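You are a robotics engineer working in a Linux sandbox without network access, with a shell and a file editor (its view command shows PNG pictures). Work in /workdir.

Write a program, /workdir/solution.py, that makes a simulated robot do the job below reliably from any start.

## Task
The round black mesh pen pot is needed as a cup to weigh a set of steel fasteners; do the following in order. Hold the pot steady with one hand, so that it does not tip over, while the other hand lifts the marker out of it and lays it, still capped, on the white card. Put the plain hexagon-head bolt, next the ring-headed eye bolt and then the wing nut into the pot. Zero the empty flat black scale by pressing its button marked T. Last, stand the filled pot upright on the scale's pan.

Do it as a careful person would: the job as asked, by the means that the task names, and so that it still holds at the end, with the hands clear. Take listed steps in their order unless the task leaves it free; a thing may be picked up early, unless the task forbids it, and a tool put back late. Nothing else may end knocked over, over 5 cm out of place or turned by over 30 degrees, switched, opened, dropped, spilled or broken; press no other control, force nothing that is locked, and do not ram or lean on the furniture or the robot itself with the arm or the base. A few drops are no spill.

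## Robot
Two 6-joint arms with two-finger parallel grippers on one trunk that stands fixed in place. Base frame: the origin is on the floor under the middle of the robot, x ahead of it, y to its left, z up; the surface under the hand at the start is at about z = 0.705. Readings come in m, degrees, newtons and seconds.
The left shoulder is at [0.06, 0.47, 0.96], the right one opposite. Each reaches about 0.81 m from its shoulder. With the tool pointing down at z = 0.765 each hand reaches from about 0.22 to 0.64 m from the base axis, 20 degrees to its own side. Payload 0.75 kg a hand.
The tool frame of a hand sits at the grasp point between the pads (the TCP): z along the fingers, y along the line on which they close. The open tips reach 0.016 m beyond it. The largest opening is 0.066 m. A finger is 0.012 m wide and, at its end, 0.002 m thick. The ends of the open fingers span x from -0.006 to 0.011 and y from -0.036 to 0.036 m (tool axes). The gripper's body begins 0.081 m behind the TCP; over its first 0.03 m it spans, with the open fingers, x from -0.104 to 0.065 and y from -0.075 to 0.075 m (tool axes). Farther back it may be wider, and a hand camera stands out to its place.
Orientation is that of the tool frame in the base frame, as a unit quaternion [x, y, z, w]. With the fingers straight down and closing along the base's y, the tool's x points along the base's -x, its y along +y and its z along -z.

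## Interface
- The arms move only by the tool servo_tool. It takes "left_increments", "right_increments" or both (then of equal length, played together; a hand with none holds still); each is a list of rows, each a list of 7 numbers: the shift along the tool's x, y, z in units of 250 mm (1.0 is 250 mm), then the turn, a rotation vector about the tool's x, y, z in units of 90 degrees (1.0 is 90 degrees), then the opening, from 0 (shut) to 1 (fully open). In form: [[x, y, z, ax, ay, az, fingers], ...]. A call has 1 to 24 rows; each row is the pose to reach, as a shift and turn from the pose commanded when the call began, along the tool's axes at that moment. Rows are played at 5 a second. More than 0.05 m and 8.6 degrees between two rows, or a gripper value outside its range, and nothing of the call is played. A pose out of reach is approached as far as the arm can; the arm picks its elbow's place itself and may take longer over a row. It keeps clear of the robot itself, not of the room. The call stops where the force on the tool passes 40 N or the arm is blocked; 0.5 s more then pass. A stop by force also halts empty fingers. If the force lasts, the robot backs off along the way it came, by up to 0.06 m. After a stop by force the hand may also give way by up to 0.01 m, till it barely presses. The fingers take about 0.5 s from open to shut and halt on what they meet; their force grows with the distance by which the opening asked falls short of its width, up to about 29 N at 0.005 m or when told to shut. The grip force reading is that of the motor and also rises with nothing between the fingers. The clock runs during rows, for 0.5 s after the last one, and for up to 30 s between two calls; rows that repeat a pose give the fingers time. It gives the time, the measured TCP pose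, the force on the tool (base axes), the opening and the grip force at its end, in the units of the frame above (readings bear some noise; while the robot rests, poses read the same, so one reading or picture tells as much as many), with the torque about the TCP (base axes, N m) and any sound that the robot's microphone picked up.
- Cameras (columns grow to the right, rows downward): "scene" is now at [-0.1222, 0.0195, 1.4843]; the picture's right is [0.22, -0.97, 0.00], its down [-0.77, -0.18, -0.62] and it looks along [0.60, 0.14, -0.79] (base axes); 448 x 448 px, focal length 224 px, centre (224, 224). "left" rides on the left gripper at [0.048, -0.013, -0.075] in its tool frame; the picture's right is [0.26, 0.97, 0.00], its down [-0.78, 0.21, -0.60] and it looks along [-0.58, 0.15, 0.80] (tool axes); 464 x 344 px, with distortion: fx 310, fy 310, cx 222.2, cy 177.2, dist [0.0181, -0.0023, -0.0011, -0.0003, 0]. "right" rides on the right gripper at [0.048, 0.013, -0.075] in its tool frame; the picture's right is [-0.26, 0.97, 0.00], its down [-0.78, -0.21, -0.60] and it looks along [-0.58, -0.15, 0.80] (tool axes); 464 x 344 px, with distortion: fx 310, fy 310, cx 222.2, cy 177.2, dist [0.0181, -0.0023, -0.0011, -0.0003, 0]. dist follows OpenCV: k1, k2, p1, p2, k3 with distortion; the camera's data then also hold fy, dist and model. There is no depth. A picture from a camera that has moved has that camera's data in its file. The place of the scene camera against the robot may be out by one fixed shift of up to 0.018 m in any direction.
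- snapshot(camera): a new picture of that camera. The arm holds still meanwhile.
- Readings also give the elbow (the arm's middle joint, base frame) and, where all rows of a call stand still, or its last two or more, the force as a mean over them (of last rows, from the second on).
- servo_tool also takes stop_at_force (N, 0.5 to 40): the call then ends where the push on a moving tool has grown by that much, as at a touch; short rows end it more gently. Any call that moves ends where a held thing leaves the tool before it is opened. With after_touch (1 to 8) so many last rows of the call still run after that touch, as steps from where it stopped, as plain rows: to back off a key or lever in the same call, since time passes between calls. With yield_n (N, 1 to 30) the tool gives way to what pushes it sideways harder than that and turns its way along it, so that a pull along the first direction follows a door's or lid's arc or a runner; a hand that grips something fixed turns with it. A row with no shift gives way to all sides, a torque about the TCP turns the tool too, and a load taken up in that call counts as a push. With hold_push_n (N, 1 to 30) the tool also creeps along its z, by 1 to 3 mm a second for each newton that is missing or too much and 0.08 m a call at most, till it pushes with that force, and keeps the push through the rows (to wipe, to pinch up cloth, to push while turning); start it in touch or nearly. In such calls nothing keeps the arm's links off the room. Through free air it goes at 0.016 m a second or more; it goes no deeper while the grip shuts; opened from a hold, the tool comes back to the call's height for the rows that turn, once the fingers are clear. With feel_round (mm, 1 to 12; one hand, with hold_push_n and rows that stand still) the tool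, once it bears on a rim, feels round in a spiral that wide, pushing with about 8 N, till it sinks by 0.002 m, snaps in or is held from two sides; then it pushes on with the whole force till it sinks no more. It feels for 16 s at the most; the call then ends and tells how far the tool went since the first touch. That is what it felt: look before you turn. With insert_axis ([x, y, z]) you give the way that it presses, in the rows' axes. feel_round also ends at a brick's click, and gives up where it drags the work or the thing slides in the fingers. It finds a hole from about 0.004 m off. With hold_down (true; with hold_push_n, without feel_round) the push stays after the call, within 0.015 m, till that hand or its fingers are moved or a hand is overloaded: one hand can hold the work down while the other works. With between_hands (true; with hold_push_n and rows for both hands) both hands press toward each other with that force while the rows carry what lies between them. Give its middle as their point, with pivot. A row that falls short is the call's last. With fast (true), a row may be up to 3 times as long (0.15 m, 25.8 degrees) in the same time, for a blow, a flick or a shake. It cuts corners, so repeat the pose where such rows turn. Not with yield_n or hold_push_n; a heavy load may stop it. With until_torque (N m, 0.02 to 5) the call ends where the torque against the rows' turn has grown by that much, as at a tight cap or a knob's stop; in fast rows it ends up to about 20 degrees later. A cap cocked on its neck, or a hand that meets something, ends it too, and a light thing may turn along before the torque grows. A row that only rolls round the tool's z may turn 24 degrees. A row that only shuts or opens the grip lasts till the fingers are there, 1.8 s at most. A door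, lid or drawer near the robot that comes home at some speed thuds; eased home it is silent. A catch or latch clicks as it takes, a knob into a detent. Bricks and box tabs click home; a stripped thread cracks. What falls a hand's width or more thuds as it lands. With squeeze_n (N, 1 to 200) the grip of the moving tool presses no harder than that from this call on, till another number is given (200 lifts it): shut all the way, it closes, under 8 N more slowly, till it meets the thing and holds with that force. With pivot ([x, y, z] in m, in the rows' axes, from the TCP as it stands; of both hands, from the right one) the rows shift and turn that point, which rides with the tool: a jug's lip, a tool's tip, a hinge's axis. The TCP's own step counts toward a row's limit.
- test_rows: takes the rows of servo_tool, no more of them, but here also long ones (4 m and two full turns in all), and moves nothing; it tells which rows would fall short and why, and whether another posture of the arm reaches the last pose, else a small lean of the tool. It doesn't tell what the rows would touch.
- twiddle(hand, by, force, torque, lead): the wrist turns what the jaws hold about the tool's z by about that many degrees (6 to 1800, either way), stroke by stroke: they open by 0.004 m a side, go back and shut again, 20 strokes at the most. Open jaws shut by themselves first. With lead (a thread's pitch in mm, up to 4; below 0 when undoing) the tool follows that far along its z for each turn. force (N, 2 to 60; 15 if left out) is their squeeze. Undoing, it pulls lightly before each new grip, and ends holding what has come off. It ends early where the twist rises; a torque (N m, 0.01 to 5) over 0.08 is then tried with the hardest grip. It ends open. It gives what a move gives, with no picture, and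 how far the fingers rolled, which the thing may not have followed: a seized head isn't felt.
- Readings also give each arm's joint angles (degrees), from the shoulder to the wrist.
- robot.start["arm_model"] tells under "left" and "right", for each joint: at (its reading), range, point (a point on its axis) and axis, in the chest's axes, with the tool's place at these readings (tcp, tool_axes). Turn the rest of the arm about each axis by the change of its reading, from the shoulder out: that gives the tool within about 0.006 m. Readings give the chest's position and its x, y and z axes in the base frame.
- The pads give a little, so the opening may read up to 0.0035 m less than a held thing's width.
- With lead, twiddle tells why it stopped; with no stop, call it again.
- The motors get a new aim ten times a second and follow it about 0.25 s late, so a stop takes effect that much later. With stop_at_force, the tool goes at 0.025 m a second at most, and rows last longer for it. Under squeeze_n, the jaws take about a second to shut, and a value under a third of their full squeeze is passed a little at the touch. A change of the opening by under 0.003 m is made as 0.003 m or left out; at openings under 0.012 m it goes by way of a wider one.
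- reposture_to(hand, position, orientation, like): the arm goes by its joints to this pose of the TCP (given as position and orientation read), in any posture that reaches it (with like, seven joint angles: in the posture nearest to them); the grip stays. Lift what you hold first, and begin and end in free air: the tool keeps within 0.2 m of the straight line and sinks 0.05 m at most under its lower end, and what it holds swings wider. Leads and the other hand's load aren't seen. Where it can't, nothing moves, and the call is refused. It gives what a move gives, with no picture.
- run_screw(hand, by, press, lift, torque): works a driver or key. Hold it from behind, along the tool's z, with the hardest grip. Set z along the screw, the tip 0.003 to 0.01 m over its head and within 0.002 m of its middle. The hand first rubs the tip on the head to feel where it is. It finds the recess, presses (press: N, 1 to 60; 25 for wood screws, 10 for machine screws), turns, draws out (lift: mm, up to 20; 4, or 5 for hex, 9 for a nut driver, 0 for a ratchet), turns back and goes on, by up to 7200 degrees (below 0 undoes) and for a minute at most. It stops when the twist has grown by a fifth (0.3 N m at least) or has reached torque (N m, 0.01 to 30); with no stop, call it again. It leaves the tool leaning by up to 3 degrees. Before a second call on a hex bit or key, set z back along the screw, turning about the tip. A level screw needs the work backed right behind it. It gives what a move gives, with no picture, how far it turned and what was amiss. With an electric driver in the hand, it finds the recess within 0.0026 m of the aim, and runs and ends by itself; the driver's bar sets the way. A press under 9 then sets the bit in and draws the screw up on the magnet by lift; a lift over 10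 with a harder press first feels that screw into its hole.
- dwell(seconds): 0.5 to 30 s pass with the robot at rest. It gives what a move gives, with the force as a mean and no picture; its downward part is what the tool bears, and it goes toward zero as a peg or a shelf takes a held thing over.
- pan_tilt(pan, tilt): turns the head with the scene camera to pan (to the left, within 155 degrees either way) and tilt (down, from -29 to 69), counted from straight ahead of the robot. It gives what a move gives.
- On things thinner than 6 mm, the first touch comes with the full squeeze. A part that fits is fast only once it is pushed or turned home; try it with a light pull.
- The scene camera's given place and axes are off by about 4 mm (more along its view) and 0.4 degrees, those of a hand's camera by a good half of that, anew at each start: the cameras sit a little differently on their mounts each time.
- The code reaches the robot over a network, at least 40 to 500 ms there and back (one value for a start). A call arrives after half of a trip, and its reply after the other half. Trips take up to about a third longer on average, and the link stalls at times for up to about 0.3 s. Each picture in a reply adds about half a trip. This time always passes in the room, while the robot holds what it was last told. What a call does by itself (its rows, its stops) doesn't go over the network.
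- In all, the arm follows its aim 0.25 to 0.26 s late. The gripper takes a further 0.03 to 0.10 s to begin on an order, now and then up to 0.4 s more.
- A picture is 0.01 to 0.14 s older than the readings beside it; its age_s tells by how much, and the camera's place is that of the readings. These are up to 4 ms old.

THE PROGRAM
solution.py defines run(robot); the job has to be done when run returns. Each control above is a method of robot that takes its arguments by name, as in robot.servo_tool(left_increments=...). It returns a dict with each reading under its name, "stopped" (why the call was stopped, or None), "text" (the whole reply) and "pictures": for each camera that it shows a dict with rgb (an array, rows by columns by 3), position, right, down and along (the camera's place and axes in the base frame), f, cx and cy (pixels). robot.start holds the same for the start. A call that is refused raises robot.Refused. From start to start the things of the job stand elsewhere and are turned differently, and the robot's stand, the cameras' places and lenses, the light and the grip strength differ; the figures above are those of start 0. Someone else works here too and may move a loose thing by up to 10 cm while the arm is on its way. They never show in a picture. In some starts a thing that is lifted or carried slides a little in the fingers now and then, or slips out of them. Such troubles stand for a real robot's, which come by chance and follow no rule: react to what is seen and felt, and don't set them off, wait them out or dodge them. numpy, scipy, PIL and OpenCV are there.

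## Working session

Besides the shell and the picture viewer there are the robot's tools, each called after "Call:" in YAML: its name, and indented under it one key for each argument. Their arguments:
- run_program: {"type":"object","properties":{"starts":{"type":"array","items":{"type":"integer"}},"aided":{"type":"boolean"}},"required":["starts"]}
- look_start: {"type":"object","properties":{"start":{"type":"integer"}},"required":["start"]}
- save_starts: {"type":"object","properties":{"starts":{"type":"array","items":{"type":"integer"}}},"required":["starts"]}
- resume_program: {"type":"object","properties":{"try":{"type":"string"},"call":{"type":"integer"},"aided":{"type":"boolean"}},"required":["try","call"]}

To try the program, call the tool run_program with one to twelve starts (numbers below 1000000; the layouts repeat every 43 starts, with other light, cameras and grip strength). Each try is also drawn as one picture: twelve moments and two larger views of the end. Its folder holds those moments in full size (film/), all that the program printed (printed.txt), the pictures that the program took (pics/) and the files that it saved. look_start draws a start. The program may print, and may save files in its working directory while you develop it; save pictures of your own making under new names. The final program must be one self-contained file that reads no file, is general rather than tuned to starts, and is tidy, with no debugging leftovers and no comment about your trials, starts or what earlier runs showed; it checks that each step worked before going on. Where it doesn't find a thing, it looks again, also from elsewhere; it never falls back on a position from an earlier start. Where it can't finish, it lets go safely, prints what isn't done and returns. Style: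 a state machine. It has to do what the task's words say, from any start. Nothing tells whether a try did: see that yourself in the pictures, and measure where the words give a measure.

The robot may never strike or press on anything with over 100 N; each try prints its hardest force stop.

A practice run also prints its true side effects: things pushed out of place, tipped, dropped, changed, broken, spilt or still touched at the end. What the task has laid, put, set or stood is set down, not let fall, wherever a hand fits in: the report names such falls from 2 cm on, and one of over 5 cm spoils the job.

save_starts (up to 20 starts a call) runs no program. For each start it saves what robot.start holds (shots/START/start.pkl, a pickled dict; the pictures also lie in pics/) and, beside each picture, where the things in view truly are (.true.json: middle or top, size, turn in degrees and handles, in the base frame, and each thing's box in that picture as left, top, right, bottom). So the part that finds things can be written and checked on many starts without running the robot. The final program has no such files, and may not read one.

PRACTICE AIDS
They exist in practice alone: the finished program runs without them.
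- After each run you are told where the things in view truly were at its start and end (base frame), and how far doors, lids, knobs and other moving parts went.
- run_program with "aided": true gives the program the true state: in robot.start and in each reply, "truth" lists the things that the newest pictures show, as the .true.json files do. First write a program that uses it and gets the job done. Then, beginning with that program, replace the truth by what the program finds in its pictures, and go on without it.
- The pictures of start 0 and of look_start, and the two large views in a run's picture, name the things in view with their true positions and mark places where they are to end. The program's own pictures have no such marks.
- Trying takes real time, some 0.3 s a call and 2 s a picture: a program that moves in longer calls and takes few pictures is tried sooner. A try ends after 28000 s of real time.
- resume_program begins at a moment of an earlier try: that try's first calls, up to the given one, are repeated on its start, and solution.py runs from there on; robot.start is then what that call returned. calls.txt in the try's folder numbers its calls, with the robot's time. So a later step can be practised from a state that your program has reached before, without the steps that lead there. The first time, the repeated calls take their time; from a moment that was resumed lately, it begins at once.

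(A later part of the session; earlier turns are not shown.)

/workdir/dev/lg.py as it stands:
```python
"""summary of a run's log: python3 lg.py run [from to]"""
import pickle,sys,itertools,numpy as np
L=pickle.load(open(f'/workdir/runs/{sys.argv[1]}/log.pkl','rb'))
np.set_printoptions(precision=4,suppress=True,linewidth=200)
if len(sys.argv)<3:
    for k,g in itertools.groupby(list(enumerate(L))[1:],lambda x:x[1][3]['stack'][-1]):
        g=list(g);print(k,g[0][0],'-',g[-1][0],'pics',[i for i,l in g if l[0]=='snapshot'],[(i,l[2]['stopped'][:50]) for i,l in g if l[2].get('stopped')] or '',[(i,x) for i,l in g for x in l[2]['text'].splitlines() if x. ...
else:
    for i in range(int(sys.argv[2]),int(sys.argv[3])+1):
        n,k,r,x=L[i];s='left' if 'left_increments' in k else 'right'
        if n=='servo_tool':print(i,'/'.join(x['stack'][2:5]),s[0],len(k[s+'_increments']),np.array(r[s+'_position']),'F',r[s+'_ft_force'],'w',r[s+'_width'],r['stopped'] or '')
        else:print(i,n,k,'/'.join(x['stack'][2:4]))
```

Call:
run_program:
  starts: [313,314,315,316,317,318,319,320,321,322,323,324]

```text
start 313: the program ran to its end; ended at 659 s after 282 calls; force stops 0; side effects: none; picture: runs/025_start313/film.png
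truly, at the start (base frame, m): pen pot middle [0.45, -0.15, 0.754], turned -90.0 degrees; marker middle [0.439, -0.15, 0.768], turned -180.0 degrees; test card middle [0.245, 0.005, 0.706], turned 76.0 degrees; eye bolt middle [0.437, -0.262, 0.709], turned 30.0 degrees; parts scale tare button middle [0.334, 0.025, 0.724], slid to -0.0 (shut 0.0, open 0.002); parts scale pan top [0.438, 0.08, 0.723], turned -90.0 degrees; parts scale middle [0.42, 0.08, 0.714], turned -90.0 degrees; marker cap middle [0.419, -0.15, 0.816], turned -180.0 degrees; scanner power key middle [0.498, -0.411, 0.775], slid to -0.0 (shut 0.0, open 0.002); scanner scan key middle [0.538, -0.411, 0.775], slid to -0.0 (shut 0.0, open 0.002); battery latch middle [0.705, -0.406, 0.811], turned to 0.0 degrees (shut 0.0, open 90.0); red scanner panel middle [0.62, -0.451, 0.755], turned -90.0 degrees
truly, at the end (base frame, m): pen pot middle [0.436, 0.073, 0.772], turned -108.0 degrees; marker middle [0.245, 0.0, 0.716], turned -15.0 degrees; test card middle [0.251, 0.003, 0.706], turned 76.0 degrees; eye bolt middle [0.435, 0.073, 0.753], turned 41.0 degrees; parts scale tare button middle [0.334, 0.025, 0.724], slid to -0.0 (shut 0.0, open 0.002); scanner power key middle [0.498, -0.411, 0.775], slid to -0.0 (shut 0.0, open 0.002); scanner scan key middle [0.538, -0.411, 0.775], slid to -0.0 (shut 0.0, open 0.002); red scanner panel middle [0.62, -0.451, 0.755], turned -90.0 degrees
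truly, parts that move: parts scale tare button slides from 0 (shut) to 2 (open) mm: -0 at the start, -0 to 2 on the way, -0 at the end; scanner power key slides from 0 (shut) to 2 (open) mm: -0 at the start, -0 to -0 on the way, -0 at the end; scanner scan key slides from 0 (shut) to 2 (open) mm: -0 at the start, -0 to -0 on the way, -0 at the end; battery latch turns from 0 (shut) to 90 (open) degrees: 0 at the start, 0 to 0 on the way, 0 at the end; laptop space key slides from 0 (shut) to 2 (open) mm: -0 at the start, -0 to -0 on the way, -0 at the end; laptop lid turns from 0 (shut) to 110 (open) degrees: 110.2 at the start, 110.2 to 110.2 on the way, 110.2 at the end; laptop enter key slides from 0 (shut) to 2 (open) mm: -0 at the start, -0 to -0 on the way, -0 at the end; laptop power key slides from 0 (shut) to 2 (open) mm: -0 at the start, -0 to -0 on the way, -0 at the end
INSERT_FASTENER: the pot is not seen in its place
PICK_FASTENER: the right arm has stopped: stopped in row 5 (right hand): the held thing left the tool; the commanded pose is now the measured one
The job is done.
calls 283 pics 54 cpu 91 moves 1

start 314: the program ran to its end; ended at 631 s after 252 calls; force stops 0; side effects: none; picture: runs/025_start314/film.png
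truly, at the start (base frame, m): pen pot middle [0.495, 0.071, 0.754], turned -45.0 degrees; marker middle [0.487, 0.063, 0.768], turned -135.0 degrees; test card middle [0.398, 0.018, 0.706], turned 140.0 degrees; bolt middle [0.523, -0.242, 0.714], turned -39.0 degrees; eye bolt middle [0.603, -0.104, 0.709], turned 101.0 degrees; wing nut middle [0.562, 0.234, 0.715], turned -157.0 degrees; parts scale pan top [0.324, 0.225, 0.723], turned -45.0 degrees; marker cap middle [0.473, 0.049, 0.816], turned -135.0 degrees; parts scale middle [0.311, 0.212, 0.714], turned -45.0 degrees; laptop enter key middle [0.483, 0.496, 0.738], slid to -0.0 (shut 0.0, open 0.002); laptop middle [0.386, 0.553, 0.725], turned -42.0 degrees; laptop space key middle [0.355, 0.561, 0.738], slid to -0.0 (shut 0.0, open 0.002)
truly, at the end (base frame, m): pen pot middle [0.324, 0.224, 0.772], turned -38.0 degrees; marker middle [0.39, 0.025, 0.716], turned -146.0 degrees; test card middle [0.394, 0.016, 0.706], turned 140.0 degrees; eye bolt middle [0.325, 0.229, 0.755], turned 180.0 degrees; wing nut middle [0.314, 0.21, 0.733], turned -44.0 degrees; parts scale tare button middle [0.289, 0.112, 0.724], slid to -0.0 (shut 0.0, open 0.002); laptop space key middle [0.355, 0.561, 0.738], slid to -0.0 (shut 0.0, open 0.002); laptop middle [0.386, 0.553, 0.725], turned -42.0 degrees; laptop lid middle [0.533, 0.671, 0.872], turned to 110.2 degrees (shut 0.0, open 110.0); parts scale middle [0.311, 0.212, 0.714], turned -45.0 degrees
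truly, parts that move: laptop enter key slides from 0 (shut) to 2 (open) mm: -0 at the start, -0 to -0 on the way, -0 at the end; laptop space key slides from 0 (shut) to 2 (open) mm: -0 at the start, -0 to -0 on the way, -0 at the end; laptop lid turns from 0 (shut) to 110 (open) degrees: 110.2 at the start, 110.2 to 110.2 on the way, 110.2 at the end; laptop power key slides from 0 (shut) to 2 (open) mm: -0 at the start, -0 to -0 on the way, -0 at the end; scanner power key slides from 0 (shut) to 2 (open) mm: -0 at the start, -0 to -0 on the way, -0 at the end; parts scale tare button slides from 0 (shut) to 2 (open) mm: -0 at the start, -0 to 2 on the way, -0 at the end; battery latch turns from 0 (shut) to 90 (open) degrees: 0 at the start, 0 to 0 on the way, 0 at the end; scanner scan key slides from 0 (shut) to 2 (open) mm: -0 at the start, -0 to -0 on the way, -0 at the end
The job is done.
calls 253 pics 57 cpu 64 moves 0

start 315: the program ran to its end; ended at 566 s after 229 calls; force stops 0; side effects: none; picture: runs/025_start315/film.png
truly, at the start (base frame, m): pen pot middle [0.495, 0.071, 0.754], turned -45.0 degrees; marker middle [0.487, 0.063, 0.768], turned -135.0 degrees; test card middle [0.308, -0.038, 0.706], turned 153.0 degrees; bolt middle [0.51, -0.009, 0.714], turned -139.0 degrees; eye bolt middle [0.588, -0.081, 0.709], turned -13.0 degrees; wing nut middle [0.602, 0.25, 0.715], turned -95.0 degrees; parts scale pan top [0.324, 0.225, 0.723], turned -45.0 degrees; marker cap middle [0.473, 0.049, 0.816], turned -135.0 degrees; parts scale middle [0.311, 0.212, 0.714], turned -45.0 degrees
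truly, at the end (base frame, m): pen pot middle [0.325, 0.226, 0.772], turned -41.0 degrees; marker middle [0.302, -0.033, 0.716], turned 64.0 degrees; test card middle [0.303, -0.042, 0.706], turned 152.0 degrees; bolt middle [0.324, 0.232, 0.736], turned 81.0 degrees; eye bolt middle [0.328, 0.226, 0.756], turned -76.0 degrees; wing nut middle [0.319, 0.198, 0.752], turned 169.0 degrees; parts scale tare button middle [0.289, 0.112, 0.724], slid to -0.0 (shut 0.0, open 0.002); parts scale pan top [0.324, 0.225, 0.723], turned -45.0 degrees; laptop space key middle [0.355, 0.561, 0.738], slid to -0.0 (shut 0.0, open 0.002); laptop middle [0.386, 0.553, 0.725], turned -42.0 degrees; laptop lid middle [0.533, 0.671, 0.872], turned to 110.2 degrees (shut 0.0, open 110.0); parts scale middle [0.311, 0.212, 0.714], turned -45.0 degrees
truly, parts that move: laptop space key slides from 0 (shut) to 2 (open) mm: -0 at the start, -0 to -0 on the way, -0 at the end; laptop enter key slides from 0 (shut) to 2 (open) mm: -0 at the start, -0 to -0 on the way, -0 at the end; laptop lid turns from 0 (shut) to 110 (open) degrees: 110.2 at the start, 110.2 to 110.2 on the way, 110.2 at the end; parts scale tare button slides from 0 (shut) to 2 (open) mm: -0 at the start, -0 to 2 on the way, -0 at the end; scanner power key slides from 0 (shut) to 2 (open) mm: -0 at the start, -0 to -0 on the way, -0 at the end; scanner scan key slides from 0 (shut) to 2 (open) mm: -0 at the start, -0 to -0 on the way, -0 at the end; battery latch turns from 0 (shut) to 90 (open) degrees: 0 at the start, 0 to 0 on the way, 0 at the end; laptop power key slides from 0 (shut) to 2 (open) mm: -0 at the start, -0 to -0 on the way, -0 at the end
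The job is done.
calls 230 pics 44 cpu 52 moves 0

start 316: the program ran to its end; ended at 523 s after 252 calls; force stops 0; side effects: none; picture: runs/025_start316/film.png
truly, at the start (base frame, m): pen pot middle [0.5, 0.05, 0.754], turned -90.0 degrees; test card middle [0.291, 0.049, 0.706], turned -14.0 degrees; bolt middle [0.292, -0.057, 0.714], turned 130.0 degrees; eye bolt middle [0.568, -0.062, 0.709], turned -129.0 degrees; wing nut middle [0.578, 0.129, 0.715], turned -8.0 degrees; parts scale pan top [0.488, 0.28, 0.723], turned -90.0 degrees; marker cap middle [0.469, 0.05, 0.816], turned -180.0 degrees; parts scale middle [0.47, 0.28, 0.714], turned -90.0 degrees; scanner power key middle [0.548, -0.211, 0.775], slid to -0.0 (shut 0.0, open 0.002); scanner scan key middle [0.588, -0.211, 0.775], slid to -0.0 (shut 0.0, open 0.002)
truly, at the end (base frame, m): pen pot middle [0.488, 0.279, 0.772], turned -82.0 degrees; marker middle [0.287, 0.053, 0.716], turned 62.0 degrees; test card middle [0.292, 0.049, 0.706], turned -14.0 degrees; bolt middle [0.488, 0.283, 0.736], turned 93.0 degrees; eye bolt middle [0.487, 0.282, 0.754], turned -3.0 degrees; parts scale tare button middle [0.384, 0.225, 0.724], slid to -0.0 (shut 0.0, open 0.002); parts scale pan top [0.488, 0.28, 0.723], turned -90.0 degrees; parts scale middle [0.47, 0.28, 0.714], turned -90.0 degrees; scanner power key middle [0.548, -0.211, 0.775], slid to -0.0 (shut 0.0, open 0.002)
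truly, parts that move: scanner power key slides from 0 (shut) to 2 (open) mm: -0 at the start, -0 to -0 on the way, -0 at the end; scanner scan key slides from 0 (shut) to 2 (open) mm: -0 at the start, -0 to -0 on the way, -0 at the end; parts scale tare button slides from 0 (shut) to 2 (open) mm: -0 at the start, -0 to 2 on the way, -0 at the end; laptop enter key slides from 0 (shut) to 2 (open) mm: -0 at the start, -0 to -0 on the way, -0 at the end; laptop space key slides from 0 (shut) to 2 (open) mm: -0 at the start, -0 to -0 on the way, -0 at the end; laptop lid turns from 0 (shut) to 110 (open) degrees: 110.2 at the start, 110.2 to 110.2 on the way, 110.2 at the end; battery latch turns from 0 (shut) to 90 (open) degrees: 0 at the start, 0 to 0 on the way, 0 at the end; laptop power key slides from 0 (shut) to 2 (open) mm: -0 at the start, -0 to -0 on the way, -0 at the end
PICK_FASTENER: the bolt is not seen in its place
The job is done.
calls 253 pics 52 cpu 57 moves 0

start 317: the program ran to its end; ended at 513 s after 245 calls; force stops 0; side effects: none; picture: runs/025_start317/film.png
truly, at the start (base frame, m): pen pot middle [0.45, -0.05, 0.754], turned -90.0 degrees; marker middle [0.439, -0.05, 0.768], turned -180.0 degrees; test card middle [0.253, -0.034, 0.706], turned -46.0 degrees; bolt middle [0.3, -0.19, 0.714], turned 135.0 degrees; eye bolt middle [0.4, -0.228, 0.709], turned 49.0 degrees; wing nut middle [0.564, -0.065, 0.715], turned 96.0 degrees; parts scale tare button middle [0.334, 0.125, 0.724], slid to -0.0 (shut 0.0, open 0.002); parts scale pan top [0.438, 0.18, 0.723], turned -90.0 degrees; marker cap middle [0.419, -0.05, 0.816], turned -180.0 degrees; parts scale middle [0.42, 0.18, 0.714], turned -90.0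 degrees; scanner power key middle [0.498, -0.311, 0.775], slid to -0.0 (shut 0.0, open 0.002); scanner scan key middle [0.538, -0.311, 0.775], slid to -0.0 (shut 0.0, open 0.002)
truly, at the end (base frame, m): pen pot middle [0.438, 0.175, 0.772], turned -94.0 degrees; marker middle [0.257, -0.024, 0.716], turned 44.0 degrees; test card middle [0.248, -0.037, 0.706], turned -45.0 degrees; bolt middle [0.433, 0.178, 0.735], turned 93.0 degrees; eye bolt middle [0.438, 0.179, 0.753], turned -10.0 degrees; wing nut middle [0.418, 0.162, 0.745], turned 105.0 degrees; parts scale tare button middle [0.334, 0.125, 0.724], slid to -0.0 (shut 0.0, open 0.002); parts scale pan top [0.438, 0.18, 0.723], turned -90.0 degrees; lens shutter middle [0.607, -0.476, 0.742], slid to 0.0 (shut 0.0, open 0.034); red scanner panel middle [0.62, -0.351, 0.755], turned -90.0 degrees; parts scale middle [0.42, 0.18, 0.714], turned -90.0 degrees
truly, parts that move: parts scale tare button slides from 0 (shut) to 2 (open) mm: -0 at the start, -0 to 2 on the way, -0 at the end; scanner power key slides from 0 (shut) to 2 (open) mm: -0 at the start, -0 to -0 on the way, -0 at the end; scanner scan key slides from 0 (shut) to 2 (open) mm: -0 at the start, -0 to -0 on the way, -0 at the end; laptop space key slides from 0 (shut) to 2 (open) mm: -0 at the start, -0 to -0 on the way, -0 at the end; laptop lid turns from 0 (shut) to 110 (open) degrees: 110.2 at the start, 110.2 to 110.2 on the way, 110.2 at the end; battery latch turns from 0 (shut) to 90 (open) degrees: 0 at the start, 0 to 0 on the way, 0 at the end; laptop power key slides from 0 (shut) to 2 (open) mm: -0 at the start, -0 to -0 on the way, -0 at the end; lens shutter slides from 0 (shut) to 34 (open) mm: 0 at the start, 0 to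 0 on the way, 0 at the end
PICK_FASTENER: the eye bolt is not seen in its place
The job is done.
calls 246 pics 48 cpu 63 moves 0

start 318: the program ran to its end; ended at 621 s after 263 calls; force stops 0; side effects: none; picture: runs/025_start318/film.png
truly, at the start (base frame, m): pen pot middle [0.495, 0.071, 0.754], turned -45.0 degrees; marker middle [0.487, 0.063, 0.768], turned -135.0 degrees; test card middle [0.337, -0.063, 0.706], turned -34.0 degrees; bolt middle [0.419, -0.188, 0.714], turned -31.0 degrees; eye bolt middle [0.563, -0.161, 0.709], turned -27.0 degrees; wing nut middle [0.598, 0.337, 0.715], turned -97.0 degrees; parts scale pan top [0.324, 0.225, 0.723], turned -45.0 degrees; marker cap middle [0.473, 0.049, 0.816], turned -135.0 degrees; parts scale middle [0.311, 0.212, 0.714], turned -45.0 degrees
truly, at the end (base frame, m): pen pot middle [0.322, 0.224, 0.772], turned -42.0 degrees; marker middle [0.332, -0.062, 0.716], turned -125.0 degrees; test card middle [0.337, -0.064, 0.706], turned -34.0 degrees; bolt middle [0.326, 0.227, 0.736], turned 92.0 degrees; eye bolt middle [0.321, 0.222, 0.754], turned -4.0 degrees; wing nut middle [0.297, 0.223, 0.747], turned -82.0 degrees; parts scale tare button middle [0.289, 0.112, 0.724], slid to -0.0 (shut 0.0, open 0.002); parts scale pan top [0.324, 0.225, 0.723], turned -45.0 degrees; laptop space key middle [0.355, 0.561, 0.738], slid to -0.0 (shut 0.0, open 0.002); laptop middle [0.386, 0.553, 0.725], turned -42.0 degrees; laptop lid middle [0.533, 0.671, 0.872], turned to 110.2 degrees (shut 0.0, open 110.0); parts scale middle [0.311, 0.212, 0.714], turned -45.0 degrees
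truly, parts that move: laptop space key slides from 0 (shut) to 2 (open) mm: -0 at the start, -0 to -0 on the way, -0 at the end; laptop lid turns from 0 (shut) to 110 (open) degrees: 110.2 at the start, 110.2 to 110.2 on the way, 110.2 at the end; parts scale tare button slides from 0 (shut) to 2 (open) mm: -0 at the start, -0 to 2 on the way, -0 at the end; scanner power key slides from 0 (shut) to 2 (open) mm: -0 at the start, -0 to -0 on the way, -0 at the end; scanner scan key slides from 0 (shut) to 2 (open) mm: -0 at the start, -0 to -0 on the way, -0 at the end; battery latch turns from 0 (shut) to 90 (open) degrees: 0 at the start, 0 to 0 on the way, 0 at the end; laptop enter key slides from 0 (shut) to 2 (open) mm: -0 at the start, -0 to -0 on the way, -0 at the end; laptop power key slides from 0 (shut) to 2 (open) mm: -0 at the start, -0 to -0 on the way, -0 at the end
The job is done.
calls 264 pics 57 cpu 52 moves 0

start 319: the program ran to its end; ended at 561 s after 238 calls; force stops 4, the hardest at 40 N; side effects: none; picture: runs/025_start319/film.png
truly, at the start (base frame, m): pen pot middle [0.45, -0.05, 0.754], turned -90.0 degrees; marker middle [0.439, -0.05, 0.768], turned -180.0 degrees; test card middle [0.288, 0.0, 0.706], turned -9.0 degrees; bolt middle [0.289, -0.21, 0.714], turned -162.0 degrees; eye bolt middle [0.551, -0.153, 0.709], turned -139.0 degrees; wing nut middle [0.555, -0.074, 0.715], turned 89.0 degrees; parts scale tare button middle [0.334, 0.125, 0.724], slid to -0.0 (shut 0.0, open 0.002); parts scale pan top [0.438, 0.18, 0.723], turned -90.0 degrees; marker cap middle [0.419, -0.05, 0.816], turned -180.0 degrees; parts scale middle [0.42, 0.18, 0.714], turned -90.0 degrees; scanner power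 key middle [0.498, -0.311, 0.775], slid to -0.0 (shut 0.0, open 0.002); scanner scan key middle [0.538, -0.311, 0.775], slid to -0.0 (shut 0.0, open 0.002)
truly, at the end (base frame, m): pen pot middle [0.45, -0.049, 0.754], turned -92.0 degrees; marker middle [0.282, -0.004, 0.716], turned -85.0 degrees; test card middle [0.287, 0.003, 0.706], turned -9.0 degrees; eye bolt middle [0.695, -0.165, 0.709], turned -106.0 degrees; parts scale pan top [0.438, 0.18, 0.723], turned -90.0 degrees; scanner power key middle [0.499, -0.311, 0.775], slid to -0.0 (shut 0.0, open 0.002); parts scale middle [0.42, 0.18, 0.714], turned -90.0 degrees; lens shutter middle [0.607, -0.477, 0.742], slid to 0.0 (shut 0.0, open 0.034)
truly, parts that move: parts scale tare button slides from 0 (shut) to 2 (open) mm: -0 at the start, -0 to -0 on the way, -0 at the end; scanner power key slides from 0 (shut) to 2 (open) mm: -0 at the start, -0 to -0 on the way, -0 at the end; scanner scan key slides from 0 (shut) to 2 (open) mm: -0 at the start, -0 to -0 on the way, -0 at the end; laptop space key slides from 0 (shut) to 2 (open) mm: -0 at the start, -0 to -0 on the way, -0 at the end; laptop lid turns from 0 (shut) to 110 (open) degrees: 110.2 at the start, 110.2 to 110.2 on the way, 110.2 at the end; battery latch turns from 0 (shut) to 90 (open) degrees: 0 at the start, 0 to 0 on the way, 0 at the end; laptop enter key slides from 0 (shut) to 2 (open) mm: -0 at the start, -0 to -0 on the way, -0 at the end; laptop power key slides from 0 (shut) to 2 (open) mm: -0 at the start, -0 to -0 on the way, -0 at the end
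PICK_FASTENER: the eye bolt is not seen in its place
PICK_FASTENER: the right hand did not get hold of the eye bolt
PICK_FASTENER: the right arm has stopped: stopped in row 5 (right hand): the force on the tool passed its limit at 40 N (the readings are from after the stop); the commanded pose is now the measured one
PICK_FASTENER: the right hand did not get hold of the eye bolt
PICK_FASTENER: the right arm has stopped: stopped in row 3 (right hand): the force on the tool passed its limit at 40 N (the readings are from after the stop); the commanded pose is now the measured one
PICK_FASTENER: the right arm has stopped: stopped in row 3 (right hand): the force on the tool passed its limit at 40 N (the readings are from after the stop); the commanded pose is now the measured one
PICK_FASTENER: the right hand met something over the eye bolt
PICK_FASTENER: the right hand met something over the eye bolt
PICK_FASTENER: the right arm has stopped: stopped in row 3 (right hand): the force on the tool passed its limit at 40 N (the readings are from after the stop); the commanded pose is now the measured one
Not done: the eye bolt is not in the pot; the wing nut is not in the pot; the scale is not zeroed; the pot is not on the scale
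calls 239 pics 48 cpu 100 moves 0

start 320: the program ran to its end; ended at 519 s after 234 calls; force stops 0; side effects: none; picture: runs/025_start320/film.png
truly, at the start (base frame, m): pen pot middle [0.495, 0.071, 0.754], turned -45.0 degrees; marker middle [0.487, 0.063, 0.768], turned -135.0 degrees; test card middle [0.339, -0.083, 0.706], turned -17.0 degrees; bolt middle [0.479, -0.171, 0.714], turned 175.0 degrees; eye bolt middle [0.54, -0.107, 0.709], turned -101.0 degrees; wing nut middle [0.521, 0.286, 0.715], turned -93.0 degrees; parts scale pan top [0.324, 0.225, 0.723], turned -45.0 degrees; marker cap middle [0.473, 0.049, 0.816], turned -135.0 degrees; parts scale middle [0.311, 0.212, 0.714], turned -45.0 degrees; laptop enter key middle [0.483, 0.496, 0.738], slid to -0.0 (shut 0.0, open 0.002); scanner power key middle [0.713, -0.08, 0.775], slid to -0.0 (shut 0.0, open 0.002); laptop middle [0.386, 0.553, 0.725], turned -42.0 degrees; laptop space key middle [0.355, 0.561, 0.738], slid to -0.0 (shut 0.0, open 0.002); scanner scan key middle [0.742, -0.052, 0.775], slid to -0.0 (shut 0.0, open 0.002)
truly, at the end (base frame, m): pen pot middle [0.323, 0.225, 0.772], turned -39.0 degrees; marker middle [0.335, -0.07, 0.716], turned 56.0 degrees; test card middle [0.337, -0.084, 0.706], turned -18.0 degrees; bolt middle [0.313, 0.232, 0.755], turned 132.0 degrees; eye bolt middle [0.324, 0.225, 0.753], turned 112.0 degrees; wing nut middle [0.331, 0.203, 0.745], turned 13.0 degrees; parts scale tare button middle [0.289, 0.112, 0.724], slid to -0.0 (shut 0.0, open 0.002); parts scale pan top [0.324, 0.225, 0.723], turned -45.0 degrees; laptop space key middle [0.355, 0.561, 0.738], slid to -0.0 (shut 0.0, open 0.002);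 laptop middle [0.386, 0.553, 0.725], turned -42.0 degrees; laptop lid middle [0.533, 0.671, 0.872], turned to 110.2 degrees (shut 0.0, open 110.0); parts scale middle [0.311, 0.212, 0.714], turned -45.0 degrees
truly, parts that move: laptop enter key slides from 0 (shut) to 2 (open) mm: -0 at the start, -0 to -0 on the way, -0 at the end; scanner power key slides from 0 (shut) to 2 (open) mm: -0 at the start, -0 to -0 on the way, -0 at the end; laptop space key slides from 0 (shut) to 2 (open) mm: -0 at the start, -0 to -0 on the way, -0 at the end; scanner scan key slides from 0 (shut) to 2 (open) mm: -0 at the start, -0 to -0 on the way, -0 at the end; laptop lid turns from 0 (shut) to 110 (open) degrees: 110.2 at the start, 110.2 to 110.2 on the way, 110.2 at the end; parts scale tare button slides from 0 (shut) to 2 (open) mm: -0 at the start, -0 to 2 on the way, -0 at the end; battery latch turns from 0 (shut) to 90 (open) degrees: 0 at the start, 0 to 0 on the way, 0 at the end; laptop escape key slides from 0 (shut) to 2 (open) mm: -0 at the start, -0 to -0 on the way, -0 at the end
The job is done.
calls 235 pics 45 cpu 54 moves 0

start 321: the program ran to its end; ended at 794 s after 350 calls; force stops 0; side effects: none; picture: runs/025_start321/film.png
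truly, at the start (base frame, m): pen pot middle [0.495, 0.071, 0.754], turned -45.0 degrees; test card middle [0.296, -0.064, 0.706], turned 74.0 degrees; bolt middle [0.485, -0.051, 0.714], turned -13.0 degrees; eye bolt middle [0.59, -0.144, 0.709], turned -92.0 degrees; wing nut middle [0.537, 0.21, 0.715], turned 168.0 degrees; parts scale pan top [0.324, 0.225, 0.723], turned -45.0 degrees; marker cap middle [0.473, 0.049, 0.816], turned -135.0 degrees; parts scale middle [0.311, 0.212, 0.714], turned -45.0 degrees; scanner power key middle [0.714, -0.08, 0.775], slid to -0.0 (shut 0.0, open 0.002)
truly, at the end (base frame, m): pen pot middle [0.326, 0.226, 0.772], turned -31.0 degrees; marker middle [0.307, -0.058, 0.716], turned -4.0 degrees; test card middle [0.299, -0.062, 0.706], turned 73.0 degrees; bolt middle [0.336, 0.232, 0.735], turned -31.0 degrees; eye bolt middle [0.328, 0.226, 0.753], turned 92.0 degrees; wing nut middle [0.325, 0.2, 0.753], turned -178.0 degrees; parts scale tare button middle [0.289, 0.112, 0.724], slid to -0.0 (shut 0.0, open 0.002); parts scale pan top [0.324, 0.225, 0.723], turned -45.0 degrees; laptop space key middle [0.355, 0.561, 0.738], slid to -0.0 (shut 0.0, open 0.002); laptop middle [0.385, 0.553, 0.725], turned -42.0 degrees; laptop enter key middle [0.482, 0.497, 0.738], slid to -0.0 (shut 0.0, open 0.002); laptop lid middle [0.533, 0.671, 0.872], turned to 110.2 degrees (shut 0.0, open 110.0); parts scale middle [0.311, 0.212, 0.714], turned -45.0 degrees
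truly, parts that move: scanner power key slides from 0 (shut) to 2 (open) mm: -0 at the start, -0 to -0 on the way, -0 at the end; laptop space key slides from 0 (shut) to 2 (open) mm: -0 at the start, -0 to -0 on the way, -0 at the end; laptop enter key slides from 0 (shut) to 2 (open) mm: -0 at the start, -0 to -0 on the way, -0 at the end; laptop lid turns from 0 (shut) to 110 (open) degrees: 110.2 at the start, 110.2 to 110.2 on the way, 110.2 at the end; laptop power key slides from 0 (shut) to 2 (open) mm: -0 at the start, -0 to -0 on the way, -0 at the end; parts scale tare button slides from 0 (shut) to 2 (open) mm: -0 at the start, -0 to 2 on the way, -0 at the end; scanner scan key slides from 0 (shut) to 2 (open) mm: -0 at the start, -0 to -0 on the way, -0 at the end; battery latch turns from 0 (shut) to 90 (open) degrees: 0 at the start, 0 to 0 on the way, 0 at the end
INSERT_FASTENER: the right arm has stopped: stopped in row 4 (right hand): the held thing left the tool; the commanded pose is now the measured one
MOVE_POT: the left arm has stopped: stopped in row 16 (left hand): the held thing left the tool; the commanded pose is now the measured one
PICK_FASTENER: the right arm has stopped: stopped in row 8 (right hand): the held thing left the tool; the commanded pose is now the measured one
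The job is done.
calls 351 pics 65 cpu 74 moves 1

start 322: the program ran to its end; ended at 522 s after 245 calls; force stops 0; side effects: none; picture: runs/025_start322/film.png
truly, at the start (base frame, m): pen pot middle [0.5, 0.1, 0.754], turned -90.0 degrees; marker middle [0.489, 0.1, 0.768], turned -180.0 degrees; test card middle [0.266, 0.172, 0.706], turned 2.0 degrees; bolt middle [0.268, 0.074, 0.714], turned -66.0 degrees; eye bolt middle [0.418, -0.125, 0.709], turned -117.0 degrees; wing nut middle [0.583, 0.135, 0.715], turned 127.0 degrees; parts scale tare button middle [0.384, 0.275, 0.724], slid to -0.0 (shut 0.0, open 0.002); parts scale pan top [0.488, 0.33, 0.723], turned -90.0 degrees; marker cap middle [0.469, 0.1, 0.816], turned -180.0 degrees; scanner power key middle [0.548, -0.161, 0.775], slid to -0.0 (shut 0.0, open 0.002); scanner scan key middle [0.588, -0.161, 0.775], slid to -0.0 (shut 0.0, open 0.002); parts scale middle [0.47, 0.33, 0.714], turned -90.0 degrees
truly, at the end (base frame, m): pen pot middle [0.486, 0.329, 0.772], turned -93.0 degrees; marker middle [0.254, 0.183, 0.716], turned 51.0 degrees; test card middle [0.266, 0.173, 0.706], turned 2.0 degrees; parts scale tare button middle [0.384, 0.275, 0.724], slid to -0.0 (shut 0.0, open 0.002); parts scale middle [0.47, 0.33, 0.714], turned -90.0 degrees; marker cap middle [0.294, 0.15, 0.716], turned 51.0 degrees
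truly, parts that move: parts scale tare button slides from 0 (shut) to 2 (open) mm: -0 at the start, -0 to 2 on the way, -0 at the end; scanner power key slides from 0 (shut) to 2 (open) mm: -0 at the start, -0 to -0 on the way, -0 at the end; scanner scan key slides from 0 (shut) to 2 (open) mm: -0 at the start, -0 to -0 on the way, -0 at the end; laptop space key slides from 0 (shut) to 2 (open) mm: -0 at the start, -0 to -0 on the way, -0 at the end; laptop enter key slides from 0 (shut) to 2 (open) mm: -0 at the start, -0 to -0 on the way, -0 at the end; laptop lid turns from 0 (shut) to 110 (open) degrees: 110.2 at the start, 110.2 to 110.2 on the way, 110.2 at the end; battery latch turns from 0 (shut) to 90 (open) degrees: 0 at the start, 0 to 0 on the way, 0 at the end; laptop power key slides from 0 (shut) to 2 (open) mm: -0 at the start, -0 to -0 on the way, -0 at the end
PICK_FASTENER: the bolt is not seen in its place
The job is done.
calls 246 pics 48 cpu 59 moves 0

start 323: the program ran to its end; ended at 528 s after 251 calls; force stops 0; side effects: none; picture: runs/025_start323/film.png
truly, at the start (base frame, m): pen pot middle [0.45, 0.05, 0.754], turned -90.0 degrees; test card middle [0.3, 0.06, 0.706], turned -39.0 degrees; bolt middle [0.405, -0.053, 0.714], turned -98.0 degrees; eye bolt middle [0.338, -0.211, 0.709], turned 124.0 degrees; parts scale pan top [0.438, 0.28, 0.723], turned -90.0 degrees; parts scale middle [0.42, 0.28, 0.714], turned -90.0 degrees; scanner power key middle [0.498, -0.211, 0.775], slid to -0.0 (shut 0.0, open 0.002); scanner scan key middle [0.538, -0.211, 0.775], slid to -0.0 (shut 0.0, open 0.002); laptop enter key middle [0.742, 0.36, 0.738], slid to -0.0 (shut 0.0, open 0.002); laptop space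 key middle [0.698, 0.496, 0.738], slid to -0.0 (shut 0.0, open 0.002); laptop middle [0.714, 0.468, 0.725], turned -87.0 degrees
truly, at the end (base frame, m): pen pot middle [0.436, 0.281, 0.772], turned -92.0 degrees; marker middle [0.308, 0.071, 0.716], turned 35.0 degrees; test card middle [0.299, 0.058, 0.706], turned -40.0 degrees; bolt middle [0.441, 0.287, 0.734], turned 90.0 degrees; parts scale middle [0.42, 0.28, 0.714], turned -90.0 degrees; scanner power key middle [0.498, -0.211, 0.775], slid to -0.0 (shut 0.0, open 0.002); scanner scan key middle [0.538, -0.211, 0.775], slid to -0.0 (shut 0.0, open 0.002); lens shutter middle [0.607, -0.376, 0.742], slid to 0.0 (shut 0.0, open 0.034)
truly, parts that move: scanner power key slides from 0 (shut) to 2 (open) mm: -0 at the start, -0 to -0 on the way, -0 at the end; scanner scan key slides from 0 (shut) to 2 (open) mm: -0 at the start, -0 to -0 on the way, -0 at the end; laptop enter key slides from 0 (shut) to 2 (open) mm: -0 at the start, -0 to -0 on the way, -0 at the end; laptop space key slides from 0 (shut) to 2 (open) mm: -0 at the start, -0 to -0 on the way, -0 at the end; parts scale tare button slides from 0 (shut) to 2 (open) mm: -0 at the start, -0 to 2 on the way, -0 at the end; battery latch turns from 0 (shut) to 90 (open) degrees: 0 at the start, 0 to 0 on the way, 0 at the end; laptop lid turns from 0 (shut) to 110 (open) degrees: 110.2 at the start, 110.2 to 110.2 on the way, 110.2 at the end; laptop power key slides from 0 (shut) to 2 (open) mm: -0 at the start, -0 to -0 on the way, -0 at the end
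The job is done.
calls 252 pics 55 cpu 58 moves 0

start 324: the program ran to its end; ended at 482 s after 228 calls; force stops 0; side effects: none; picture: runs/025_start324/film.png
truly, at the start (base frame, m): pen pot middle [0.45, -0.05, 0.754], turned -90.0 degrees; marker middle [0.439, -0.05, 0.768], turned -180.0 degrees; test card middle [0.287, 0.013, 0.706], turned -156.0 degrees; bolt middle [0.299, -0.082, 0.714], turned -16.0 degrees; eye bolt middle [0.307, -0.282, 0.709], turned -32.0 degrees; wing nut middle [0.582, -0.082, 0.715], turned -124.0 degrees; parts scale tare button middle [0.334, 0.125, 0.724], slid to -0.0 (shut 0.0, open 0.002); parts scale pan top [0.438, 0.18, 0.723], turned -90.0 degrees; marker cap middle [0.419, -0.05, 0.816], turned -180.0 degrees; parts scale middle [0.42, 0.18, 0.714], turned -90.0 degrees; scanner power key middle [0.498, -0.311, 0.775], slid to -0.0 (shut 0.0, open 0.002); scanner scan key middle [0.538, -0.311, 0.775], slid to -0.0 (shut 0.0, open 0.002)
truly, at the end (base frame, m): pen pot middle [0.44, 0.176, 0.772], turned -91.0 degrees; marker middle [0.281, 0.012, 0.716], turned -65.0 degrees; test card middle [0.29, 0.01, 0.706], turned -155.0 degrees; eye bolt middle [0.442, 0.178, 0.754], turned -51.0 degrees; parts scale tare button middle [0.334, 0.125, 0.724], slid to -0.0 (shut 0.0, open 0.002); lens shutter middle [0.607, -0.476, 0.742], slid to 0.0 (shut 0.0, open 0.034); parts scale middle [0.42, 0.18, 0.714], turned -90.0 degrees
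truly, parts that move: parts scale tare button slides from 0 (shut) to 2 (open) mm: -0 at the start, -0 to 2 on the way, -0 at the end; scanner power key slides from 0 (shut) to 2 (open) mm: -0 at the start, -0 to -0 on the way, -0 at the end; scanner scan key slides from 0 (shut) to 2 (open) mm: -0 at the start, -0 to -0 on the way, -0 at the end; laptop space key slides from 0 (shut) to 2 (open) mm: -0 at the start, -0 to -0 on the way, -0 at the end; laptop lid turns from 0 (shut) to 110 (open) degrees: 110.2 at the start, 110.2 to 110.2 on the way, 110.2 at the end; laptop power key slides from 0 (shut) to 2 (open) mm: -0 at the start, -0 to -0 on the way, -0 at the end; laptop enter key slides from 0 (shut) to 2 (open) mm: -0 at the start, -0 to -0 on the way, -0 at the end; lens shutter slides from 0 (shut) to 34 (open) mm: 0 at the start, 0 to 0 on the way, 0 at the end
PICK_FASTENER: the bolt is not seen in its place
The job is done.
calls 229 pics 48 cpu 54 moves 0
```

```bash
cd /workdir/dev; python3 lg.py 025_start319 | tail -32; 
```

```text
find_fastener 86 - 89 pics [87, 89]  
pick_fastener 90 - 101 pics [93]  
insert_fastener 102 - 114 pics [105, 112]  
check_fastener 115 - 116 pics [116]  
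find_fastener 117 - 118 pics [118]  
pick_fastener 119 - 121 pics [121]  
carefully 122 - 122 pics []  
find_fastener 123 - 128 pics [124, 126, 128]  
pick_fastener 129 - 145 pics [132]  
carefully 146 - 146 pics []  
find_fastener 147 - 150 pics [148, 150]  
pick_fastener 151 - 154 pics [153] [(154, 'stopped in row 5 (right hand): the force on the to')] 
carefully 155 - 155 pics []  
find_fastener 156 - 157 pics [157]  
pick_fastener 158 - 177 pics [161]  
carefully 178 - 178 pics []  
find_fastener 179 - 180 pics [180]  
pick_fastener 181 - 186 pics [184] [(186, 'stopped in row 3 (right hand): the force on the to')] 
carefully 187 - 187 pics []  
find_fastener 188 - 189 pics [189]  
pick_fastener 190 - 196 pics [194] [(196, 'stopped in row 3 (right hand): the force on the to')] 
carefully 197 - 197 pics []  
find_fastener 198 - 199 pics [199]  
pick_fastener 200 - 211 pics [205]  
carefully 212 - 212 pics []  
find_fastener 213 - 214 pics [214]  
pick_fastener 215 - 227 pics [218]  
carefully 228 - 228 pics []  
find_fastener 229 - 230 pics [230]  
pick_fastener 231 - 236 pics [234] [(236, 'stopped in row 3 (right hand): the force on the to')] 
carefully 237 - 237 pics []  
leave 238 - 238 pics []  
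```

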